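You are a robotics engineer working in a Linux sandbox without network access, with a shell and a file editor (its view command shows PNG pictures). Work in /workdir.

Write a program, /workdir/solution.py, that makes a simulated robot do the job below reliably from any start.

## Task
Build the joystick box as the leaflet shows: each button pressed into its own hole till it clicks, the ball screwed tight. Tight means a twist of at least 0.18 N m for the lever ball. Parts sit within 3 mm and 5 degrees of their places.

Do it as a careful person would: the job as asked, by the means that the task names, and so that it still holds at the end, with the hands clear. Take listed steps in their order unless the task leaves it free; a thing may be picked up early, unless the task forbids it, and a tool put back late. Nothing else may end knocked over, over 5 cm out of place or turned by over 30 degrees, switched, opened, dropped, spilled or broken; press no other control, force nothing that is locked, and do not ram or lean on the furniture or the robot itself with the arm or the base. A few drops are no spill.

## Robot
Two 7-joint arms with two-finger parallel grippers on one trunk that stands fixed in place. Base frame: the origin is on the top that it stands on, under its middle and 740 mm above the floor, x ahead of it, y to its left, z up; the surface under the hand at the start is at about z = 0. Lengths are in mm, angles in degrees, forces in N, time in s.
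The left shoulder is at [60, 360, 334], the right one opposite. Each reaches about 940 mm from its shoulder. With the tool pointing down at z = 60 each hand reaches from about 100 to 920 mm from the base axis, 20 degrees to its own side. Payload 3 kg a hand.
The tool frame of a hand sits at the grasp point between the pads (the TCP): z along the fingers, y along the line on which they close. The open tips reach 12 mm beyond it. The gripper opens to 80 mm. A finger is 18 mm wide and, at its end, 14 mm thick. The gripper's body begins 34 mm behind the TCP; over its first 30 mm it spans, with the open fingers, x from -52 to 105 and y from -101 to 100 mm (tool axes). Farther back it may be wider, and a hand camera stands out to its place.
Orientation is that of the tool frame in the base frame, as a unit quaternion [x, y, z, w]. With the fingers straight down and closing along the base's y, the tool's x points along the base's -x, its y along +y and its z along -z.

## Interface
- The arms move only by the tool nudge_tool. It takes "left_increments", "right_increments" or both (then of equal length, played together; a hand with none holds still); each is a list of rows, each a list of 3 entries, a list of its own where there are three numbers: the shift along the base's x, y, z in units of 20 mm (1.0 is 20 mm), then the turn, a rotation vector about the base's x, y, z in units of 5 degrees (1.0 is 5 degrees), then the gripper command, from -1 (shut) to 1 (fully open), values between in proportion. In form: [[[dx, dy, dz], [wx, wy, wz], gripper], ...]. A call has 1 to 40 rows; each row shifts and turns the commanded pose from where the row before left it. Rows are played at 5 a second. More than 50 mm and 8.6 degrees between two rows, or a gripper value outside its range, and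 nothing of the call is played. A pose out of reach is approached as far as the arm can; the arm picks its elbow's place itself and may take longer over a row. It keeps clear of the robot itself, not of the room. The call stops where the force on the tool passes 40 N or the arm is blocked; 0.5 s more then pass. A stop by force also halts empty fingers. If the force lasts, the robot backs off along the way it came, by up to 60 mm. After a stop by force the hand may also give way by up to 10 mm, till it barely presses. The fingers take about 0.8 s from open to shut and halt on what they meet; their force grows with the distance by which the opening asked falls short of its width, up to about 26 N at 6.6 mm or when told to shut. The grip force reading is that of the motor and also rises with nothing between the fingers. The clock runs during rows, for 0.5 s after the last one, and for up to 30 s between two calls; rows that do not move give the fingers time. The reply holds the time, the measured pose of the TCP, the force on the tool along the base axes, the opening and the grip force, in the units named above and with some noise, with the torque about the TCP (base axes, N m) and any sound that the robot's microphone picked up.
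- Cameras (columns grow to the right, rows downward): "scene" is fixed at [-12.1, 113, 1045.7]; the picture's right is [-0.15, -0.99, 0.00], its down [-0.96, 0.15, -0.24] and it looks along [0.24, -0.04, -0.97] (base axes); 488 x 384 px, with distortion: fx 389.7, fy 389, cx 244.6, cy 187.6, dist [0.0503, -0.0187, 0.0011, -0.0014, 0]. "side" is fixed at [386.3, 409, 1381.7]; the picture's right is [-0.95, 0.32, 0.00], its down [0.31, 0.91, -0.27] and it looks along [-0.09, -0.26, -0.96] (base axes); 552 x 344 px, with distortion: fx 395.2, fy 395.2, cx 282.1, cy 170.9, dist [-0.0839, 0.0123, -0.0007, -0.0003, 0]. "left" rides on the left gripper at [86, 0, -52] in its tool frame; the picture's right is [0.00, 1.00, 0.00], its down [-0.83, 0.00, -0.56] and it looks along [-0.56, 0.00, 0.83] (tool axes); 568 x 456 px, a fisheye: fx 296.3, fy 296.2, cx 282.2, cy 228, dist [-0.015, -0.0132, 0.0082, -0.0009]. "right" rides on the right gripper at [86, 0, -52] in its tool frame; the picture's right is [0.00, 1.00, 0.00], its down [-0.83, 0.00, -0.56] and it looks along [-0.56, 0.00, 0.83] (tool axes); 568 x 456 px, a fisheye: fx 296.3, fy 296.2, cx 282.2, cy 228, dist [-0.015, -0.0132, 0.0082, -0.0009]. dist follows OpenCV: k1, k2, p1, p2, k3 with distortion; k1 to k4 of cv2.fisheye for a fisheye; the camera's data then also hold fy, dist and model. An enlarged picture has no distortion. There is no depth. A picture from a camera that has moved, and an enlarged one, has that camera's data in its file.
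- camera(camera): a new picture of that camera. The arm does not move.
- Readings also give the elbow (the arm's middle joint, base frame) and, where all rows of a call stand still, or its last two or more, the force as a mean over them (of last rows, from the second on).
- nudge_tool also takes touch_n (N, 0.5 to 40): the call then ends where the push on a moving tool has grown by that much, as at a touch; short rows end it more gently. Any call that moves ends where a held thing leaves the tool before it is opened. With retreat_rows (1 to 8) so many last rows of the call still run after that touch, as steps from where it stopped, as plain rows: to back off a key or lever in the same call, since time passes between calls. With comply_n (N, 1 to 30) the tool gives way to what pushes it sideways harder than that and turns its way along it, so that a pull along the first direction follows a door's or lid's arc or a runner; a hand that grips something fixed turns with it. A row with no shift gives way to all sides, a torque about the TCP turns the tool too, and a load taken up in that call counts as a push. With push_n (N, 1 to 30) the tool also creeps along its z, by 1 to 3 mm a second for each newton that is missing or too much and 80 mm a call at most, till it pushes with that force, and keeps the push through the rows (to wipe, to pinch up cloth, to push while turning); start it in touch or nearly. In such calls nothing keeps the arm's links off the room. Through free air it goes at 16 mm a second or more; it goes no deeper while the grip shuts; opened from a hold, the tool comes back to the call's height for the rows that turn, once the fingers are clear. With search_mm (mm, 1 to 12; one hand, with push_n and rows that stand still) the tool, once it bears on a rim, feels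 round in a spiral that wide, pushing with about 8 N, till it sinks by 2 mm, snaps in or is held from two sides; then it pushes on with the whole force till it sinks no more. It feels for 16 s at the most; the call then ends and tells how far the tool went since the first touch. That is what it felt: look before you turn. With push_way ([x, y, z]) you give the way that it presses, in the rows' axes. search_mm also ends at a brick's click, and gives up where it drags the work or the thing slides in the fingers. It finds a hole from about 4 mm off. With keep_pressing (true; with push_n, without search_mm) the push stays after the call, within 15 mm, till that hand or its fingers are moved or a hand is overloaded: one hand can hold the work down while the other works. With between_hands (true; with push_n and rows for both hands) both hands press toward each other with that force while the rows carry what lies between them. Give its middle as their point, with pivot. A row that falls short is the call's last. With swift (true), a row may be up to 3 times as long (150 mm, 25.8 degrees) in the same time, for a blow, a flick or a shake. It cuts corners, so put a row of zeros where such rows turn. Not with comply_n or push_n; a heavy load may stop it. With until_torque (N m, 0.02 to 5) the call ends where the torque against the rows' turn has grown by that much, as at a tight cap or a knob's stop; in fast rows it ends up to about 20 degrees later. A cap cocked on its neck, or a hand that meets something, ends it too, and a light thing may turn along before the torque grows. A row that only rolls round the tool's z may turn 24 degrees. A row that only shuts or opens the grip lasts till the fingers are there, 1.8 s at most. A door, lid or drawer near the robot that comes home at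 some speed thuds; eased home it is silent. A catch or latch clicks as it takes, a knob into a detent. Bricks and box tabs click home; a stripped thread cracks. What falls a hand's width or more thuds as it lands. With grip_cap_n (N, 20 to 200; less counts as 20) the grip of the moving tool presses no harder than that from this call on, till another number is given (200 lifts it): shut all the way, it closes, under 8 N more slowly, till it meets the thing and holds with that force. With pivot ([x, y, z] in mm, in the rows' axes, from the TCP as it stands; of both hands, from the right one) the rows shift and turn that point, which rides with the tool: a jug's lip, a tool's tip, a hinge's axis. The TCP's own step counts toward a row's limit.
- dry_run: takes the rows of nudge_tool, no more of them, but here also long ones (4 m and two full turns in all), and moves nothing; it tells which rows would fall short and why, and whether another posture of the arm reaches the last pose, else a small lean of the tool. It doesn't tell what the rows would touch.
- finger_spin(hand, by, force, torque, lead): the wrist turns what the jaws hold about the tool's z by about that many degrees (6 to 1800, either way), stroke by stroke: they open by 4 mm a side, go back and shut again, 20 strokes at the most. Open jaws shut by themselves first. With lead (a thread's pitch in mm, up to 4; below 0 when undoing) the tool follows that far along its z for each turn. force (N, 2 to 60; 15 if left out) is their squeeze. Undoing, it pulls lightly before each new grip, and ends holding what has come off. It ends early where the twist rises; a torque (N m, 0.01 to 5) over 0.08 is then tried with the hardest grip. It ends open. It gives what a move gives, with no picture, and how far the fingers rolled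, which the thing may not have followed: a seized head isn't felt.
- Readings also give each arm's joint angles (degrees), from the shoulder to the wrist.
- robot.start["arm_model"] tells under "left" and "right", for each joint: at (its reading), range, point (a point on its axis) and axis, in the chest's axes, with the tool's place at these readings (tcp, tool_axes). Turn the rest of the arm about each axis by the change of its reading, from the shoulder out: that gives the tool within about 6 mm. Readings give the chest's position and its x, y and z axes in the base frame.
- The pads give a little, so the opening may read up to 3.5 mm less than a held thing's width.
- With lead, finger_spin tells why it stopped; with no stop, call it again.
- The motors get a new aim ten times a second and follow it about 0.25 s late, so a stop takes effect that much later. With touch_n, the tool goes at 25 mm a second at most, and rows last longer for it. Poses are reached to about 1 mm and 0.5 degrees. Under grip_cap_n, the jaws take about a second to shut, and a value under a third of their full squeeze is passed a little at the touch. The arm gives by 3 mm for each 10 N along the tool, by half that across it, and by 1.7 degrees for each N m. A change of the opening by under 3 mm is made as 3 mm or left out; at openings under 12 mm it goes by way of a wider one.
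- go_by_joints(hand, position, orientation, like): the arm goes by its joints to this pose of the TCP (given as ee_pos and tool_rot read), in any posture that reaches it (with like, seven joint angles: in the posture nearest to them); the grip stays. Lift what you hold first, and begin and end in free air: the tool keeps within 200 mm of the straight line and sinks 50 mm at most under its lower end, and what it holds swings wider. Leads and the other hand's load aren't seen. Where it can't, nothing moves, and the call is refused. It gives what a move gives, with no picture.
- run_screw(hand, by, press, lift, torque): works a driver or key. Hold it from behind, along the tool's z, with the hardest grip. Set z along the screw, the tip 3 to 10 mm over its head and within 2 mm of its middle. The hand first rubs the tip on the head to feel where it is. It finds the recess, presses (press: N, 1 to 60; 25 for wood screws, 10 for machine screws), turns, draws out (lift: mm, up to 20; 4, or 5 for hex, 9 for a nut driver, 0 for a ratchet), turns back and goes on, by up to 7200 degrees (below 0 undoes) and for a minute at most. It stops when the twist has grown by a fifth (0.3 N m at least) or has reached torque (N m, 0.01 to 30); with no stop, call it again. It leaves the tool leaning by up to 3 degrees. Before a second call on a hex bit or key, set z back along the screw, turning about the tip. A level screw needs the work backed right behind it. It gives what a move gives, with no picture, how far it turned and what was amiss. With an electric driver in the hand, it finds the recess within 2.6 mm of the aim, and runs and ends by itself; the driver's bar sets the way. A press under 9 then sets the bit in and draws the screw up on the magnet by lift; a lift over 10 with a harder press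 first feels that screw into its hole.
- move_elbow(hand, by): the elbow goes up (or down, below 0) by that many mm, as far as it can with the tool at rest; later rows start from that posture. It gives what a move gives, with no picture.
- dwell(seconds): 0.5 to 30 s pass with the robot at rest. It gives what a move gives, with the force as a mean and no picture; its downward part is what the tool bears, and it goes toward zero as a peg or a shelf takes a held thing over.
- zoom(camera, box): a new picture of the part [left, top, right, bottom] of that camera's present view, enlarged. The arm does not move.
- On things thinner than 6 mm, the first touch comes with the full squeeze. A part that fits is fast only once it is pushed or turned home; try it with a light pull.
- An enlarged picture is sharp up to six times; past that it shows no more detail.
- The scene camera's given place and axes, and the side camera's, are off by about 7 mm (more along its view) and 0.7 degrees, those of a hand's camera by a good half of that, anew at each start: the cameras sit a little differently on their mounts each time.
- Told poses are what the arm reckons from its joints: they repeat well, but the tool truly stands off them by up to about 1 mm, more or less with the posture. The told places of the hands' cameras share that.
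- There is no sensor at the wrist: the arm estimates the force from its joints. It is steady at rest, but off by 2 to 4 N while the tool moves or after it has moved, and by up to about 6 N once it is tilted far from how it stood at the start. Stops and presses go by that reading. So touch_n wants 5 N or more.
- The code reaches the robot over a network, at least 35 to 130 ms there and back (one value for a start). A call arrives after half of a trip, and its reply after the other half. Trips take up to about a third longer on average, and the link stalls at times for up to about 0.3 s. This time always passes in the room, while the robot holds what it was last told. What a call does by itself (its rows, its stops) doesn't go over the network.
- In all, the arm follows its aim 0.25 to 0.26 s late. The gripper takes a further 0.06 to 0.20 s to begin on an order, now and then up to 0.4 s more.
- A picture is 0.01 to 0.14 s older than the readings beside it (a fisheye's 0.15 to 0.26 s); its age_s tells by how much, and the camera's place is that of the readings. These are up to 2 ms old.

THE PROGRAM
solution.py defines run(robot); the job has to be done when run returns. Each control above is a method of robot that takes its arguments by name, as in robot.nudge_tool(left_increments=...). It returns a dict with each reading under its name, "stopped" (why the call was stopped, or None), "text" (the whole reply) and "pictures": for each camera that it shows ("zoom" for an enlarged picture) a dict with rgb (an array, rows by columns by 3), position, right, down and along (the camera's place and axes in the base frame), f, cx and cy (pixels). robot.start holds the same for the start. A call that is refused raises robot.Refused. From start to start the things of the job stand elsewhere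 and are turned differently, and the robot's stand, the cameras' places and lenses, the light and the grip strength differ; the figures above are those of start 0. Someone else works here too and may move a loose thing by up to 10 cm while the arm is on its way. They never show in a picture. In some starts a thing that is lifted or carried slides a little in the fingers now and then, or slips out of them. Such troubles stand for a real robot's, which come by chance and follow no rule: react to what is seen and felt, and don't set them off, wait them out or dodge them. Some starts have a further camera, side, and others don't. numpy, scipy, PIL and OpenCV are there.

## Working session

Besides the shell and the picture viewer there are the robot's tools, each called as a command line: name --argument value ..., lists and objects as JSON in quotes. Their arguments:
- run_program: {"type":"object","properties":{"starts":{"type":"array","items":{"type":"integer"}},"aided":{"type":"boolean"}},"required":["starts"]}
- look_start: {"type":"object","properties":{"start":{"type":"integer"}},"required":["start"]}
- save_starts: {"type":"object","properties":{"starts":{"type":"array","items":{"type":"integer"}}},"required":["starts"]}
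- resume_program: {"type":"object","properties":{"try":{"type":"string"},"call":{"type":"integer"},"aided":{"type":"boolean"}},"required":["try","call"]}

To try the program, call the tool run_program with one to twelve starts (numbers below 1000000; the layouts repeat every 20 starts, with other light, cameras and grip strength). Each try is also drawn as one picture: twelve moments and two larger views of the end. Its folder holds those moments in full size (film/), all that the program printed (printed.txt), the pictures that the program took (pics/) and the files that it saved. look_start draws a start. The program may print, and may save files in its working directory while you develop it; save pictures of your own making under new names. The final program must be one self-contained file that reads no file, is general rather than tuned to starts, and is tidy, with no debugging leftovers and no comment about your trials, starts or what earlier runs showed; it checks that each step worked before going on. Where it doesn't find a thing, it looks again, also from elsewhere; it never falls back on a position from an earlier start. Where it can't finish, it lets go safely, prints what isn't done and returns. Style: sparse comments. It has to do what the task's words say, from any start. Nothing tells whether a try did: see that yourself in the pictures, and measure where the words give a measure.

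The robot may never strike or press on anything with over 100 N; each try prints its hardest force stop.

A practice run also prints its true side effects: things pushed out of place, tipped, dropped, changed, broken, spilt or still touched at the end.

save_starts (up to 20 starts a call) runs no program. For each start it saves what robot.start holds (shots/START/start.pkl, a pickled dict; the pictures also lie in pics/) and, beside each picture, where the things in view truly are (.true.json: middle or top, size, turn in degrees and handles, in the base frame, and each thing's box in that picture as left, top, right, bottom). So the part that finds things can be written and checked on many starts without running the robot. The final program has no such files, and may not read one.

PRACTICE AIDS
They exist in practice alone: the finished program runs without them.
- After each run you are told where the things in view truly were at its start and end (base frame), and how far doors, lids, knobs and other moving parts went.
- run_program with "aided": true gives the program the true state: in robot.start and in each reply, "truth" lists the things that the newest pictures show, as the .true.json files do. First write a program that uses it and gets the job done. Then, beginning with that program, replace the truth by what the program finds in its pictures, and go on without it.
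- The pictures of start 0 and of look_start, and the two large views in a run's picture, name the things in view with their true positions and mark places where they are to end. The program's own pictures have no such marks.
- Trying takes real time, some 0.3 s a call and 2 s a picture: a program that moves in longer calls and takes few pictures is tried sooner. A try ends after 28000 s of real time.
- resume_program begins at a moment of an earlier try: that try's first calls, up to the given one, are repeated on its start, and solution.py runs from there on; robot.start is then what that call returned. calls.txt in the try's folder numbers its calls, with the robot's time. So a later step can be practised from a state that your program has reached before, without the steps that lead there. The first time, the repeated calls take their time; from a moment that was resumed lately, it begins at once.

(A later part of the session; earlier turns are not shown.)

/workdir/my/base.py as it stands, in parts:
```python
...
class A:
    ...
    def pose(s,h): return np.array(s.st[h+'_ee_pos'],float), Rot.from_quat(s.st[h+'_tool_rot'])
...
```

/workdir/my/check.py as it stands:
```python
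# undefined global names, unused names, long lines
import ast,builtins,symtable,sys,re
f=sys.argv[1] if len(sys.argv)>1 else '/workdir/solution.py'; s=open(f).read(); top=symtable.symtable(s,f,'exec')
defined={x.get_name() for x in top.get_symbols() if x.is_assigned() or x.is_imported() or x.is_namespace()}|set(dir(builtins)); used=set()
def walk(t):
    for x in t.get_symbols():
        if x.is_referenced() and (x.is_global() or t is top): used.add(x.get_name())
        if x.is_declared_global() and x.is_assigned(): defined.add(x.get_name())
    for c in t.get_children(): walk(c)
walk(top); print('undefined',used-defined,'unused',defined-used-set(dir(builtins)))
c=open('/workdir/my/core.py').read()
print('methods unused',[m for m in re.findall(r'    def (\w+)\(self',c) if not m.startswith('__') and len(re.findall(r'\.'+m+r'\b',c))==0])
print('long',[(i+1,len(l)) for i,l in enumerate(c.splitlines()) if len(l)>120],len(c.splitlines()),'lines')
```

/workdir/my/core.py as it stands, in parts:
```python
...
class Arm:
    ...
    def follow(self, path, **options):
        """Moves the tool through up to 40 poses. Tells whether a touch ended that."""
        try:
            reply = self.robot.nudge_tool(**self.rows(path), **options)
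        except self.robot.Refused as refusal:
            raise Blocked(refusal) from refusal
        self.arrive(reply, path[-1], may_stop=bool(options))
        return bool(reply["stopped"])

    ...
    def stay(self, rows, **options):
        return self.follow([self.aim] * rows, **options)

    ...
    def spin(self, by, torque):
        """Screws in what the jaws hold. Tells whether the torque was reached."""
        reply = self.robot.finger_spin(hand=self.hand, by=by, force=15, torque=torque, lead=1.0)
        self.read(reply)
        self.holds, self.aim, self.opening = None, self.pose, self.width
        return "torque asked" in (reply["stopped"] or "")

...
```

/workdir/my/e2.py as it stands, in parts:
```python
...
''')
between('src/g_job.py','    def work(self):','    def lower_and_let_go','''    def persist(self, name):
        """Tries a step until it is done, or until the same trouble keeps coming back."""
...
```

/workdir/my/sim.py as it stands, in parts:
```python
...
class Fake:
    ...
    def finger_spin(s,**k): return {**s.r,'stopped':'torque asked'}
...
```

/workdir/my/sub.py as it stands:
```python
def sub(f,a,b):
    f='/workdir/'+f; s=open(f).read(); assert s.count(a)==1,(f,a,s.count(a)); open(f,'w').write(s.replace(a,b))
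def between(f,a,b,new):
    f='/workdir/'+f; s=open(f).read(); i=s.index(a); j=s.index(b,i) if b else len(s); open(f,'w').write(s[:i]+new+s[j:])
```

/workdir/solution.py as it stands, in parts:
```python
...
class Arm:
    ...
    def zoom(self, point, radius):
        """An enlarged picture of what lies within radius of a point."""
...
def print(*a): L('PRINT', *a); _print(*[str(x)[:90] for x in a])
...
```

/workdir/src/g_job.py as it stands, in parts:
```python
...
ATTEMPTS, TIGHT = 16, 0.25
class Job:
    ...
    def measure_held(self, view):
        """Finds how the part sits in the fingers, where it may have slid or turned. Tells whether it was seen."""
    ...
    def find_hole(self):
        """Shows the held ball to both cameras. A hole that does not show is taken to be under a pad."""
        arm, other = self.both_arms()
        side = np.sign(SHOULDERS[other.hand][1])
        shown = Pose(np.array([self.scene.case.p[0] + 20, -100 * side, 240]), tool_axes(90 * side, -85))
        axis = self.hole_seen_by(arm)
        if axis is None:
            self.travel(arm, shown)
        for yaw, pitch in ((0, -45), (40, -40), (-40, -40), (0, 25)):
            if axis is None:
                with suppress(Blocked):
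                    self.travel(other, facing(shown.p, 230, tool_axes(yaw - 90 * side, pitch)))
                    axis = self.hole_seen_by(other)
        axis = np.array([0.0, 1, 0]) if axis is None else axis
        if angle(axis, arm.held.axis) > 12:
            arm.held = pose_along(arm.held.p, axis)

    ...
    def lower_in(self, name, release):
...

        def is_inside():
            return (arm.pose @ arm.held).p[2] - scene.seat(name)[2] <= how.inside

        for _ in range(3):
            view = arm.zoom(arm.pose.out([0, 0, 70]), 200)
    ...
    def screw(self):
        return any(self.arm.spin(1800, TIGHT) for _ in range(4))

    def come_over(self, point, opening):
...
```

```bash
cd /workdir && sed -n '26,36p;191,212p' runs/033_start616/log.txt | cut -c1-260; echo; sed -n '189,193p' runs/033_start613/log.txt | cut -c1-260; echo; grep -h -B4 "search_mm" runs/03[23]*/log.txt | grep -v "dry\|^--\|case \[" | cut -c1-230 | sed 's/stopped in row//; s/the commanded//; s/nudge_tool//' | head -90
```

```text
[128 129]   held [-0.1 -0.  12.9] -> [ 0.3 -0.2 12.5] lean 0.0 -> 0.2 sup 0.69 err [ 0.9 -0.9  0.3] tilt 0.2 0
[128 129]   case [385.9 134.6  59.4] -0.2 sup 0.89 err [ 0.9 -0.4]
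[133 134]     settled [0.3 0.3 0. ] aim [0.2 0.2 0.2] rot [ 0.2 -0.2  0.2]
[134 136]      nudge_tool {'touch_n': 12} [443.5, 179.1, 85.1] F [-0.3, 0.4, 0.5] w 26.9 None stopped in row 6 (right hand): TOUCH; the commanded  []
[135 154]      nudge_tool {'push_n': 6, 'search_mm': 4, 'push_way': [0, 0, -1]} [443.3, 175.6, 71.7] F [5.0, 11.2, 4.5] w 26.9 None  [[-0.2, -3.8, 0.1]]
[137 157]     short right [-1.5 -3.3 -4.8] [-0.5  0.  -0.5]
[138 157]   over seat -0.6397630990870553 0.50 true [-1.1 -2.4  0.6] 0
[145 161]     settled [ 0.  -0.3  0.6] aim [0. 0. 0.] rot [0.  0.2 0.2]
[146 163]      nudge_tool {'touch_n': 6} [444.8, 178.7, 82.8] F [-0.7, 0.7, 2.2] w 0.0 None stopped in row 8 (right hand): TOUCH; the commanded  []
[147 165]      nudge_tool {'touch_n': 30} [445.0, 178.8, 82.6] F [-2.6, -2.2, 9.8] w 0.0 None  []
[148 167]      nudge_tool {'touch_n': 30} [445.0, 178.7, 82.5] F [-2.9, -1.4, 13.1] w 0.0 None  []
[641 752] PICKED sleeve left w 13.0 lean 0 q [ 16.4  11.4  -1.5 144.1   0.7  24.4   7.3]
[647 754]   held [-0.1 -0.  11. ] -> [-0.7 -0.1 11. ] lean 0.0 -> -0.3 sup 0.61 err [ 0.8 -1.5  0.2] tilt 0.3 0
[647 754]   case [385.8 131.8  59.7] -0.7 sup 0.85 err [-0.2 -0.2]
[650 758]     settled [-0.1  0.2  0.4] aim [ 0.1 -0.   0.1] rot [ 0.2 -0.2 -0. ]
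[651 762]      nudge_tool {'touch_n': 7} [374.5, 220.2, 87.1] F [1.2, 0.3, 0.7] w 13.0 None  []
[654 764]   over seat -0.9123252035148823 0.65 true [ 0.1  1.  -0.7] 0
[675 786]   examine washer like [324.9 361.1  22. ] tilt 0 sup 0.76 err [-0.1  0.1  0. ] 0
[677 790]      nudge_tool {'touch_n': 10} [325.1, 361.2, 29.4] F [0.6, 1.5, 1.2] w 50.2 None  []
[677 790]     settled [ 0.2  0.1 -0.1] aim [0. 0. 0.] rot [-0.1  0.1  0.2]
[680 795] PICKED washer right w 36.5 lean -0 q [ 67.   57.3   4.4  64.3  -4.2  58.7 -72.2]
[688 799]   held [-0.2  0.   7.5] -> [-0.1 -0.   7.2] lean -0.0 -> -0.1 sup 0.61 err [-0.1  0.5  0.2] tilt 0.3 0
[688 799]   case [385.7 132.   58.8] -0.6 sup 0.90 err [-0.3 -0. ]
[689 800]     settled [ 0.2 -0.   0.1] aim [0. 0. 0.] rot [-0.1 -0.2 -0.2]
[690 802]      nudge_tool {'touch_n': 7} [374.9, 220.7, 98.8] F [0.6, 1.1, 1.7] w 36.5 None stopped in row 4 (right hand): TOUCH; the commanded  []
[691 821]      nudge_tool {'push_n': 6, 'search_mm': 4, 'push_way': [0, 0, -1]} [373.2, 215.2, 71.6] F [5.3, 12.9, 5.2] w 36.5 None  [[-1.8, -5.3, 0.0]]
[693 824]     short right [-2.2 -4.7 -4.1] [-0.5  0.1 -0.1]
[694 824]   over seat None 0.18 true [-1.7 -4.1  0.2] 0
[702 830]   case [384.5 128.6  58.7] -0.1 sup 0.88 err [-0.5 -0.4]
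[703 830]   over seat 0.9310222244279984 0.74 true [ 0.3 -0.6  0.3] 0
[721 849]   examine ball like [493.  366.7  25.7] tilt 0 sup 0.95 err [-0.  -0.3 -0.3] 0
[723 852]      nudge_tool {'touch_n': 10} [493.0, 366.7, 25.7] F [1.5, 0.0, 0.5] w 46.9 None  []
[723 852]     settled [ 0. -0.  0.] aim [0. 0. 0.] rot [ 0.2  0.1 -0.1]

[704 771]   held [-0.2  0.  -0.9] -> [-0.4 -0.1 -1.3] lean 0.0 -> 0.0 sup 0.83 err [ 0.7  0.4 -0.5] tilt 0.3 1
[704 771]   case [386.4 -14.7  58.9] -0.1 sup 0.90 err [0.4 0.3]
[709 776]     settled [ 0.6  0.3 -0.1] aim [ 0.2 -0.1  0.7] rot [-0.2  0.2  0.3]
[710 778]      nudge_tool {'touch_n': 7} [374.2, 72.8, 110.4] F [-1.1, -1.4, 0.3] w 32.9 None stopped in row 4 (right hand): TOUCH; the commanded  []
[711 809]      finger_spin {'hand': 'right', 'by': 1800, 'force': 15, 'torque': 0.25, 'lead': 1.0} [376.7, 74.1, 113.3] F [-2.0, 0.4, 3.0] w 0.0 None the grip shut on nothing [190.0]

[715 736]   held [-0.2 -0.  -0.4] -> [-0.  -0.1 -0.4] lean 0.0 -> 0.0 sup 0.80 err [-0.2 -0.3  0.2] tilt 0.1 0
[716 738]     settled [0.2 0.1 0.1] aim [0. 0. 0.] rot [ 0.1 -0.1  0.3]
[717 739]       {'touch_n': 7} [374.7, 173.2, 115.1] F [-1.9, 2.7, 0.4] w 33.5 None  3 (left hand): TOUCH;  p []
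[718 744]       {'push_n': 6, 'search_mm': 4, 'push_way': [0, 0, -1]} [373.9, 173.4, 111.0] F [-2.1, 1.6, 0.2] w 33.5 None  3 (left hand): it sank and bears again, or is held from two sides [[0.0, 0.0, 0.0]
[415 423]   held [ 2.  -0.  12.8] -> [ 2.2 -0.1 12.5] lean -14.7 -> -14.5 sup 0.78 err [-0.6  1.4  0.5] tilt 0.2 0
[419 428]     settled [ 0.1 -0.   0.3] aim [ 0.4 -0.1  0.5] rot [ 0.1 -0.2 -0.1]
[420 430]       {'touch_n': 12} [357.7, 90.4, 85.1] F [-1.8, 0.7, 0.7] w 32.8 None  5 (left hand): TOUCH;  p []
[421 439]       {'push_n': 6, 'search_mm': 4, 'push_way': [0, 0, -1]} [356.2, 91.3, 73.9] F [1.1, 2.5, 2.0] w 32.8 None  3 (left hand): it sank and bears again, or is held from two sides [[-1.5, 0.4, -1.3]]
[462 446]   held [-0.5 -0.  12.7] -> [ 0.1  0.1 11.6] lean 0.1 -> 0.5 sup 0.75 err [-0.5  0.3  1. ] tilt 0.3 0
[467 452]     settled [ 0.7 -0.5 -0.2] aim [ 0.6 -0.5 -0. ] rot [-0.3 -0.1  0.2]
[468 453]       {'touch_n': 12} [359.0, 37.6, 86.5] F [0.0, 0.7, 1.9] w 32.7 None  5 (left hand): TOUCH;  p []
[469 457]       {'push_n': 6, 'search_mm': 4, 'push_way': [0, 0, -1]} [357.1, 39.3, 71.2] F [-0.4, 1.3, 2.7] w 32.7 None  3 (left hand): it sank and bears again, or is held from two sides [[-1.7, 1.7, -15.2
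[601 590]   held [ 0.4 -0.   7.1] -> [ 0.1 -0.2  7. ] lean 5.1 -> 4.8 sup 0.57 err [-0.3  0.6  0.1] tilt 0.6 1
[606 596]     settled [ 0.4 -0.9  0.8] aim [ 0.5 -0.2  0.8] rot [ 0.1  0.1 -0.2]
[607 597]       {'touch_n': 7} [374.4, 173.1, 98.8] F [-0.3, -0.6, 2.6] w 36.1 None  4 (right hand): TOUCH;   []
[608 602]       {'push_n': 6, 'search_mm': 4, 'push_way': [0, 0, -1]} [374.6, 174.2, 71.6] F [1.1, -0.2, 2.0] w 36.1 None  3 (right hand): it sank and bears again, or is held from two side [[0.4, 0.8, -27.2
[752 904]   held [ 0.1 -0.   7.5] -> [-0.4 -0.1  7.6] lean 0.1 -> 0.1 sup 0.72 err [0.2 0.2 0.1] tilt 0.1 0
[753 906]     settled [ 0.1 -0.  -0.4] aim [0. 0. 0.] rot [ 0.1  0.1 -0.1]
[754 908]       {'touch_n': 7} [373.6, 172.1, 99.4] F [-0.6, -0.1, 2.4] w 36.7 None  4 (right hand): TOUCH;   []
[755 912]       {'push_n': 6, 'search_mm': 4, 'push_way': [0, 0, -1]} [374.4, 172.2, 71.3] F [-0.5, -0.4, 2.2] w 36.7 None  3 (right hand): it sank and bears again, or is held from two side [[0.2, -0.4, -27
[516 522]   held [-0.6 -0.  11.6] -> [-1.  -0.1 11.6] lean -0.2 -> -0.5 sup 0.61 err [ 0.1 -1.2  0.4] tilt 0.3 0
[521 528]     settled [-0.3  0.7 -0.7] aim [ 0.1 -0.  -0.3] rot [0.2 0.1 0.1]
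[522 530]       {'touch_n': 7} [374.3, 173.8, 115.2] F [-0.1, 0.6, -0.1] w 12.6 None  8 (left hand): TOUCH;  p []
[523 538]       {'push_n': 6, 'search_mm': 4, 'push_way': [0, 0, -1]} [374.2, 172.9, 86.3] F [-0.4, 1.0, -1.3] w 12.6 None  3 (left hand): it sank and bears again, or is held from two sides [[-0.1, -0.8, -0
[664 733]   held [ 0.6 -0.   6.5] -> [0.5 0.1 6.1] lean 5.0 -> 4.8 sup 0.64 err [-0.3  1.  -0.1] tilt 0.1 0
[669 738]     settled [ 0.5  0.1 -0. ] aim [-0.2 -0.3  0.9] rot [-0.1  0.2 -0.1]
[670 740]       {'touch_n': 7} [373.7, 75.1, 94.4] F [2.8, -0.9, 1.2] w 36.5 None  5 (right hand): TOUCH;   []
[671 744]       {'push_n': 6, 'search_mm': 4, 'push_way': [0, 0, -1]} [372.7, 73.9, 94.9] F [1.9, -0.1, 1.8] w 36.5 None  3 (right hand): it sank and bears again, or is held from two side [[-1.0, -1.3, 0.3]
[673 745]   held [0.5 0.1 6.1] -> [0.8 0.1 5.8] lean 4.8 -> 29.2 sup 0.54 err [-0.2  1.2  0.2] tilt 24.4 24
[678 752]     settled [-1.2  0.3  0.4] aim [-0.8  0.5  0.3] rot [ 0.3 -0.   0.1]
[679 753]       {'touch_n': 7} [372.6, 78.2, 96.9] F [3.0, -1.4, 0.6] w 36.5 None  4 (right hand): TOUCH;   []
[680 762]       {'push_n': 6, 'search_mm': 4, 'push_way': [0, 0, -1]} [373.3, 75.4, 75.1] F [1.5, -1.0, 1.6] w 36.5 None  3 (right hand): it sank and bears again, or is held from two side [[0.5, -2.3, -21.8
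[605 618]   held [0.2 0.  7.4] -> [-0.3 -0.1  7.4] lean -0.0 -> 0.0 sup 0.70 err [ 0.2 -0.1 -0.2] tilt 0.3 0
[606 620]     settled [ 0.3 -0.1 -0.1] aim [0. 0. 0.] rot [-0.1 -0.3 -0.2]
[607 622]       {'touch_n': 7} [373.6, 224.4, 95.9] F [0.2, 0.2, 1.4] w 36.6 None  6 (right hand): TOUCH;   []
[608 627]       {'push_n': 6, 'search_mm': 4, 'push_way': [0, 0, -1]} [374.0, 223.6, 71.0] F [1.8, -0.1, 1.9] w 36.6 None  3 (right hand): it sank and bears again, or is held from two side [[-0.1, 0.2, -24.
[627 644]   held [ 0.   0.  -0.5] -> [ 0.2 -0.1 -0.7] lean -0.1 -> -0.1 sup 0.74 err [0.3 0.2 0. ] tilt 0.1 0
[632 650]     settled [ 1.  -0.6 -0.2] aim [0.7 0.1 0.1] rot [-0.2  0.1 -0.2]
[633 651]       {'touch_n': 7} [375.5, 172.4, 114.7] F [0.0, 0.9, -0.5] w 33.8 None  4 (left hand): TOUCH;  p []
[634 655]       {'push_n': 6, 'search_mm': 4, 'push_way': [0, 0, -1]} [375.2, 173.0, 110.5] F [1.5, -0.4, 1.5] w 33.8 None  3 (left hand): it sank and bears again, or is held from two sides [[0.0, 0.0, 0.0]
[733 787]   held [ 0.6 -0.   7. ] -> [ 0.  -0.1  7.4] lean 4.8 -> 4.4 sup 0.64 err [ 0.7 -0.5  0.2] tilt 0.5 0
[734 789]     settled [0.1 0.  0.3] aim [0. 0. 0.] rot [ 0.3 -0.1  0.2]
[735 790]       {'touch_n': 7} [323.8, 172.0, 99.4] F [1.2, 0.6, 0.0] w 36.6 None  4 (right hand): TOUCH;   []
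[736 801]       {'push_n': 6, 'search_mm': 4, 'push_way': [0, 0, -1]} [323.1, 171.7, 71.5] F [0.5, 0.6, 0.4] w 36.6 None  3 (right hand): it sank and bears again, or is held from two side [[-0.9, -0.9, -0.1
[128 129]   held [-0.1 -0.  12.9] -> [ 0.3 -0.2 12.5] lean 0.0 -> 0.2 sup 0.69 err [ 0.9 -0.9  0.3] tilt 0.2 0
[133 134]     settled [0.3 0.3 0. ] aim [0.2 0.2 0.2] rot [ 0.2 -0.2  0.2]
[134 136]       {'touch_n': 12} [443.5, 179.1, 85.1] F [-0.3, 0.4, 0.5] w 26.9 None  6 (right hand): TOUCH;   []
[135 154]       {'push_n': 6, 'search_mm': 4, 'push_way': [0, 0, -1]} [443.3, 175.6, 71.7] F [5.0, 11.2, 4.5] w 26.9 None  [[-0.2, -3.8, 0.1]]
[688 799]   held [-0.2  0.   7.5] -> [-0.1 -0.   7.2] lean -0.0 -> -0.1 sup 0.61 err [-0.1  0.5  0.2] tilt 0.3 0
[689 800]     settled [ 0.2 -0.   0.1] aim [0. 0. 0.] rot [-0.1 -0.2 -0.2]
[690 802]       {'touch_n': 7} [374.9, 220.7, 98.8] F [0.6, 1.1, 1.7] w 36.5 None  4 (right hand): TOUCH;   []
[691 821]       {'push_n': 6, 'search_mm': 4, 'push_way': [0, 0, -1]} [373.2, 215.2, 71.6] F [5.3, 12.9, 5.2] w 36.5 None  [[-1.8, -5.3, 0.0]]
[756 922]   held [-0.2  0.  10.9] -> [-0.8 -0.3 10.9] lean -0.1 -> -0.4 sup 0.57 err [ 0.8 -1.3 -0.2] tilt 0.3 0
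[761 928]     settled [ 0.6 -0.1  0. ] aim [ 0.4 -0.3  0.1] rot [-0.2 -0.   0.1]
[762 930]       {'touch_n': 7} [324.7, 121.9, 114.3] F [0.0, -0.5, 1.7] w 12.7 None  8 (left hand): TOUCH;  p []
[763 935]       {'push_n': 6, 'search_mm': 4, 'push_way': [0, 0, -1]} [325.3, 121.0, 86.0] F [0.7, 1.1, 3.3] w 12.7 None  3 (left hand): it sank and bears again, or is held from two sides [[0.2, -0.6, -27.9
[808 981]   held [0.2 0.  7.3] -> [-0.2 -0.2  7.3] lean -0.2 -> -0.1 sup 0.67 err [ 0.6 -0.3 -0.5] tilt 0.0 0
[809 983]     settled [0.2 0.1 0.1] aim [0. 0. 0.] rot [ 0.   0.  -0.2]
[810 984]       {'touch_n': 7} [324.6, 121.7, 98.7] F [-1.7, -0.5, 1.9] w 36.7 None  4 (right hand): TOUCH;   []
[811 994]       {'push_n': 6, 'search_mm': 4, 'push_way': [0, 0, -1]} [324.8, 120.7, 71.4] F [-2.4, 0.6, 2.7] w 36.7 None  3 (right hand): it sank and bears again, or is held from two side [[-0.2, -0.8, 0.0
[604 639]   held [-0.1  0.   6.9] -> [-0.2 -0.4  6.7] lean 5.1 -> 5.0 sup 0.60 err [ 0.5 -0.2 -0.1] tilt 0.3 0
[609 645]     settled [ 0.5  0.5 -0.4] aim [-0.2  0.8  0.2] rot [-0.1 -0.1  0. ]
[610 647]       {'touch_n': 7} [374.8, 173.5, 98.8] F [-0.1, 2.5, -1.3] w 36.2 None  4 (right hand): TOUCH;   []
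[611 653]       {'push_n': 6, 'search_mm': 4, 'push_way': [0, 0, -1]} [373.0, 174.0, 72.2] F [1.7, 2.2, -0.7] w 36.2 None  3 (right hand): it sank and bears again, or is held from two side [[-1.8, 0.1, -26.
```

```bash
cd /workdir && sed -n '706,714p' runs/033_start613/calls.txt | cut -c1-250; cat > my/p_ball.py <<'E'
import numpy as np, cv2
def run(robot):
    def show(tag):
        r=robot.zoom(camera='right',box=[204,150,364,310])
        cv2.imwrite(f'z_{tag}.png',r['pictures']['zoom']['rgb'][...,::-1])
        print(tag,r['right_ee_pos'],r['right_force'],r['right_grip_width'],[(t['name'][:6],t['centre'],t['tilt']) for t in r['truth'] if 'ball' in t['name'] or 'sleeve' in t['name']])
    show('a')
    for i in range(4):
        r=robot.finger_spin(hand='right',by=90 if i<2 else 200,force=15,torque=.25,lead=1.0); print(r['stopped'],r['right_ee_pos'],r['right_force'])
        show(i)
E
cp my/p_ball.py solution.py; grep -h "finger_spin" runs/03[023]*/log.txt | sed "s/'by'.*1.0}//" | cut -c1-170 | head -40
```

```text
706 773.3 s nudge_tool
707 774.3 s nudge_tool
708 775.2 s nudge_tool
709 776.2 s nudge_tool
710 777.6 s nudge_tool
711 809.4 s finger_spin
712 811.5 s finger_spin
713 813.5 s finger_spin
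714 815.6 s finger_spin
[935 1051]      finger_spin {'hand': 'left',  [371.6, 172.0, 107.0] F [-2.2, 0.9, -0.8] w 51.8 None  [1060.0]
[936 1097]      finger_spin {'hand': 'left',  [372.0, 171.8, 105.4] F [-0.7, 0.8, -0.6] w 52.1 None the twist at the wrist rose to the torque asked for [389.0]
[784 911]      finger_spin {'hand': 'right',  [373.4, 72.6, 107.9] F [-0.5, 2.3, -0.4] w 51.6 None  [1060.0]
[785 960]      finger_spin {'hand': 'right',  [373.0, 72.4, 106.2] F [0.2, 2.7, 0.7] w 52.0 None the twist at the wrist rose to the torque asked for [389.0]
[497 584]      finger_spin {'hand': 'left',  [372.4, 222.5, 107.8] F [-1.4, 1.5, 0.6] w 51.0 None  [1040.0]
[498 641]      finger_spin {'hand': 'left',  [372.4, 222.7, 104.8] F [-1.6, -0.2, -0.7] w 51.0 None the twist at the wrist rose to the torque asked for [544.0]
[962 1126]      finger_spin {'hand': 'left',  [372.3, 173.5, 107.5] F [-0.8, 2.7, -0.8] w 50.9 None  [1060.0]
[963 1173]      finger_spin {'hand': 'left',  [373.0, 173.4, 105.5] F [-1.7, 2.8, -1.7] w 50.9 None the twist at the wrist rose to the torque asked for [389.0]
[355 470]      finger_spin {'hand': 'left',  [321.9, 123.2, 107.6] F [-0.2, -0.1, 0.6] w 51.7 None  [1070.0]
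[356 516]      finger_spin {'hand': 'left',  [321.9, 123.0, 106.0] F [-0.3, 2.1, 0.8] w 52.0 None the twist at the wrist rose to the torque asked for [371.0]
[803 858]      finger_spin {'hand': 'left',  [373.4, 72.6, 108.0] F [0.1, 1.4, 1.4] w 51.0 None  [1080.0]
[804 896]      finger_spin {'hand': 'left',  [372.7, 72.5, 105.8] F [-0.2, 0.6, 1.2] w 50.9 None the twist at the wrist rose to the torque asked for [342.0]
[719 810]      finger_spin {'hand': 'left',  [374.1, 173.5, 106.6] F [-2.5, 1.8, 1.8] w 51.7 None  [1060.0]
[720 858]      finger_spin {'hand': 'left',  [374.2, 173.3, 104.8] F [-2.7, 1.4, -0.5] w 51.8 None the twist at the wrist rose to the torque asked for [379.0]
[579 675]      finger_spin {'hand': 'left',  [373.8, 223.2, 107.7] F [-0.5, 1.7, 0.9] w 51.2 None  [1070.0]
[580 721]      finger_spin {'hand': 'left',  [373.5, 223.7, 106.1] F [0.6, 1.6, 1.2] w 50.8 None the twist at the wrist rose to the torque asked for [364.0]
[950 1084]      finger_spin {'hand': 'left',  [372.5, 222.7, 106.9] F [-2.0, 1.9, -1.1] w 51.1 None  [1070.0]
[951 1130]      finger_spin {'hand': 'left',  [372.5, 222.3, 105.1] F [-1.7, 0.9, -0.3] w 51.1 None the twist at the wrist rose to the torque asked for [364.0]
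[644 706]      finger_spin {'hand': 'left',  [373.9, 172.6, 106.7] F [-0.5, 0.0, 1.3] w 51.7 None  [1060.0]
[645 754]      finger_spin {'hand': 'left',  [373.8, 173.0, 105.6] F [0.2, 0.2, 1.5] w 51.5 None the twist at the wrist rose to the torque asked for [378.0]
[731 959]      finger_spin {'hand': 'left',  [372.8, 174.4, 107.0] F [-1.0, 2.0, -0.1] w 50.9 None  [1060.0]
[732 1008]      finger_spin {'hand': 'left',  [372.8, 174.0, 103.9] F [-0.4, 1.0, 0.5] w 50.9 None the twist at the wrist rose to the torque asked for [482.0]
[801 1029]      finger_spin {'hand': 'left',  [373.7, 173.5, 106.6] F [-1.0, 0.1, 0.1] w 51.0 None  [1060.0]
[802 1078]      finger_spin {'hand': 'left',  [373.5, 173.3, 104.8] F [-0.2, -0.8, -0.4] w 51.0 None the twist at the wrist rose to the torque asked for [364.0]
[604 687]      finger_spin {'hand': 'left',  [374.3, 172.8, 106.8] F [0.4, 0.3, -0.3] w 51.6 None  [1040.0]
[605 741]      finger_spin {'hand': 'left',  [374.3, 172.9, 105.2] F [-0.7, -0.4, -1.2] w 51.5 None the twist at the wrist rose to the torque asked for [389.0]
[721 870]      finger_spin {'hand': 'left',  [373.3, 72.2, 107.8] F [-0.2, -1.2, 1.3] w 50.9 None  [1080.0]
[722 906]      finger_spin {'hand': 'left',  [373.0, 73.0, 105.3] F [0.0, -0.7, 2.4] w 51.1 None the twist at the wrist rose to the torque asked for [342.0]
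[760 945]      finger_spin {'hand': 'left',  [323.4, 172.6, 106.1] F [0.5, -0.2, 0.7] w 51.7 None  [1100.0]
[761 984]      finger_spin {'hand': 'left',  [322.9, 172.6, 104.5] F [-0.8, -0.8, 0.3] w 51.4 None the twist at the wrist rose to the torque asked for [326.0]
[647 733]      finger_spin {'hand': 'left',  [373.5, 224.0, 107.4] F [-1.1, -0.5, 0.1] w 51.4 None  [1070.0]
[648 779]      finger_spin {'hand': 'left',  [373.3, 224.2, 105.0] F [0.2, -2.0, -1.9] w 51.8 None the twist at the wrist rose to the torque asked for [365.0]
[635 720]      finger_spin {'hand': 'left',  [374.7, 173.5, 106.3] F [0.7, -0.5, 0.7] w 51.9 None  [1060.0]
[636 766]      finger_spin {'hand': 'left',  [375.2, 173.4, 105.4] F [0.0, -0.9, 1.1] w 52.3 None the twist at the wrist rose to the torque asked for [378.0]
[711 809]      finger_spin {'hand': 'right',  [376.7, 74.1, 113.3] F [-2.0, 0.4, 3.0] w 0.0 None the grip shut on nothing [190.0]
[712 812]      finger_spin {'hand': 'right',  [376.7, 74.1, 113.3] F [-1.9, 0.3, 3.1] w 0.0 None the jaws are shut, and hold nothing [0.0]
[713 814]      finger_spin {'hand': 'right',  [376.7, 74.1, 113.3] F [-2.0, 0.4, 3.1] w 0.0 None the jaws are shut, and hold nothing [0.0]
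[714 816]      finger_spin {'hand': 'right',  [376.7, 74.1, 113.3] F [-2.0, 0.3, 3.2] w 0.0 None the jaws are shut, and hold nothing [0.0]
[1079 1304]      finger_spin {'hand': 'right',  [373.5, 73.2, 108.5] F [-2.4, -1.0, 1.5] w 51.8 None  [1060.0]
[1080 1360]      finger_spin {'hand': 'right',  [373.7, 73.3, 106.7] F [-1.6, -2.5, 3.2] w 52.6 None the twist at the wrist rose to the torque asked for [371.0]
```

resume_program --try "033_start613" --call 710 --aided true

```text
start 613: the program crashed; ended at 778 s after 1 calls; force stops 0; side effects: as ball is still touched; picture: runs/034_start613/film.png
truly, at the start (base frame, mm): shaft sleeve middle [510.0, 174.0, 25.0], turned -12.0 degrees; dust washer middle [325.0, 211.0, 22.0], turned 90.0 degrees; large red arcade button middle [199.0, -288.0, 16.0], turned -94.0 degrees; large yellow arcade button middle [350.0, -435.0, 16.0], turned -38.0 degrees; large green arcade button middle [252.0, -172.0, 24.0], turned -67.0 degrees; large blue arcade button middle [381.0, -345.0, 24.0], turned -86.0 degrees; large white arcade button middle [295.0, -364.0, 24.0], turned -103.0 degrees; large orange arcade button middle [510.0, -269.0, 24.0], turned 153.0 degrees; small teal arcade button middle [409.0, -238.0, 24.0], turned 103.0 degrees; small purple arcade button middle [506.0, -117.0, 24.0], turned -30.0 degrees; lever ball middle [354.0, 373.0, 26.0], turned 90.0 degrees; joystick box leaflet middle [649.0, 61.0, 133.0], turned -91.0 degrees; joystick case middle [385.0, -15.0, 55.0], turned -90.0 degrees; grey project board middle [375.0, -15.0, 5.0], turned -90.0 degrees; peg rest middle [325.0, 245.0, 17.0], turned -90.0 degrees
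truly, at the end (base frame, mm): shaft sleeve middle [374.0, 72.0, 75.0], turned -80.0 degrees; dust washer middle [374.0, 72.0, 60.0], turned 94.0 degrees; large red arcade button middle [390.0, -19.0, 54.0], turned 0.0 degrees; large yellow arcade button middle [402.0, -61.0, 54.0], turned -44.0 degrees; large green arcade button middle [398.0, -103.0, 54.0], turned -60.0 degrees; large blue arcade button middle [346.0, -19.0, 54.0], turned -124.0 degrees; large white arcade button middle [358.0, -61.0, 54.0], turned -15.0 degrees; large orange arcade button middle [354.0, -103.0, 54.0], turned 144.0 degrees; small teal arcade button middle [444.0, 29.0, 54.0], turned 110.0 degrees; small purple arcade button middle [444.0, -11.0, 54.0], turned 22.0 degrees; lever ball middle [374.0, 73.0, 114.0], turned 84.0 degrees; joystick case middle [386.0, -15.0, 55.0], turned -90.0 degrees; grey project board middle [375.0, -15.0, 5.0], turned -90.0 degrees; peg rest middle [325.0, 245.0, 17.0], turned -90.0 degrees; joystick box leaflet middle [649.0, 61.0, 133.0], turned -91.0 degrees
Traceback (most recent call last):
  File "solution.py", line 7, in run
    show('a')
    ~~~~^^^^^
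  File "solution.py", line 6, in show
    print(tag,r['right_ee_pos'],r['right_force'],r['right_grip_width'],[(t['name'][:6],t['centre'],t['tilt']) for t in r['truth'] if 'ball' in t['name'] or 'sleeve' in t['name']])
              ~^^^^^^^^^^^^^^^^
KeyError: 'right_ee_pos'
```

```bash
cd /workdir/my && cat > e3.py <<'E'
from sub import *
sub('src/g_job.py','''        def is_inside():
            return (arm.pose''','''        def is_inside():
            if name == "ball":  # it goes on by only a little, so a small slide in the fingers would mislead
                self.measure_held(arm.zoom(arm.pose.p, 40))
            return (arm.pose''')
sub('src/g_job.py','''        return any(self.arm.spin(1800, TIGHT) for _ in range(4))
''','''        """Turns the ball on for as long as the jaws find it. Tells whether it is tight."""
        return any(self.arm.width > 8 and self.arm.spin(1800, TIGHT) for _ in range(4))
''')
sub('src/g_job.py','''        """Shows the held ball to both cameras. A hole that does not show is taken to be under a pad."""''',
'''        """Shows the held ball to both cameras. A hole that does not show faces the palm or is under a pad."""''')
sub('src/g_job.py','''        axis = np.array([0.0, 1, 0]) if axis is None else axis
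''','''        if axis is None:
            axis = arm.held.axis if arm.held.axis[2] > 0.5 else np.array([0.0, 1, 0])
''')
E
python3 e3.py && cd .. && python3 my/build.py log && python3 my/check.py && sed -n '/def lower_in/,/def come_over/p' src/g_job.py
```

```text
undefined set() unused {'collections', 'button'}
methods unused []
long [] 1771 lines
    def lower_in(self, name, release):
        """Lowers the held part into its hole or over the shaft, feeling for the way. Tells whether it went in."""
        arm, scene, how = self.arm, self.scene, HANDLING[name]

        def is_inside():
            if name == "ball":  # it goes on by only a little, so a small slide in the fingers would mislead
                self.measure_held(arm.zoom(arm.pose.p, 40))
            return (arm.pose @ arm.held).p[2] - scene.seat(name)[2] <= how.inside

        for _ in range(3):
            view = arm.zoom(arm.pose.out([0, 0, 70]), 200)
            if not (self.measure_held(view) and suits_fitting(name, arm.held.axis)):
                return False
            self.refit_case(view)
            above = holding_at(arm.held, scene.seat(name) + UP * (how.entry + 3), uprighted(arm.held, arm.aim.R))
            if room(scene, [above.shifted(-UP * (how.entry + 3 - release))], how.width + 8)[0] < -1:
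                return False
            arm.move(above, 10)
            arm.settle(above, 0.3)
            arm.shift(-UP * (how.entry + 3 - release), 3 if how.entry > 30 else 2, touch_n=12 if name in HOLES else 7)
            if not is_inside():
                arm.stay(3, push_n=6, search_mm=4, push_way=[0, 0, -1])
            if is_inside():
                return True
            arm.move(above.shifted(UP * (HOVER - 3)))
        return False

    def place(self, name):
        """Takes the held part to its seat and leaves it there, or puts it down for another grasp."""
        arm = self.arm
        if self.has_rolled:
            self.find_hole()
        release = self.bring_over_seat(name)
        if release is not None and self.lower_in(name, release):
            self.is_placed, self.is_tight = True, name == "ball" and self.screw()
            arm.let_go(HANDLING[name].width + 8)
            arm.shift(UP * 55)
        else:
            self.set_down()
            self.has_rolled |= name == "ball" and release is not None

    def screw(self):
        """Turns the ball on for as long as the jaws find it. Tells whether it is tight."""
        return any(self.arm.width > 8 and self.arm.spin(1800, TIGHT) for _ in range(4))

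    def come_over(self, point, opening):
```

```bash
cd /workdir/my && cat > e4.py <<'E'
from sub import *
sub('src/g_job.py','''            if not is_inside():
                arm.stay(3, push_n=6, search_mm=4, push_way=[0, 0, -1])
''','''            if is_inside():
                return True
            arm.stay(3, push_n=6, search_mm=4, push_way=[0, 0, -1])
''')
E
python3 e4.py && cd .. && python3 my/build.py log && python3 my/check.py
```

```text
undefined set() unused {'collections', 'button'}
methods unused []
long [] 1772 lines
```

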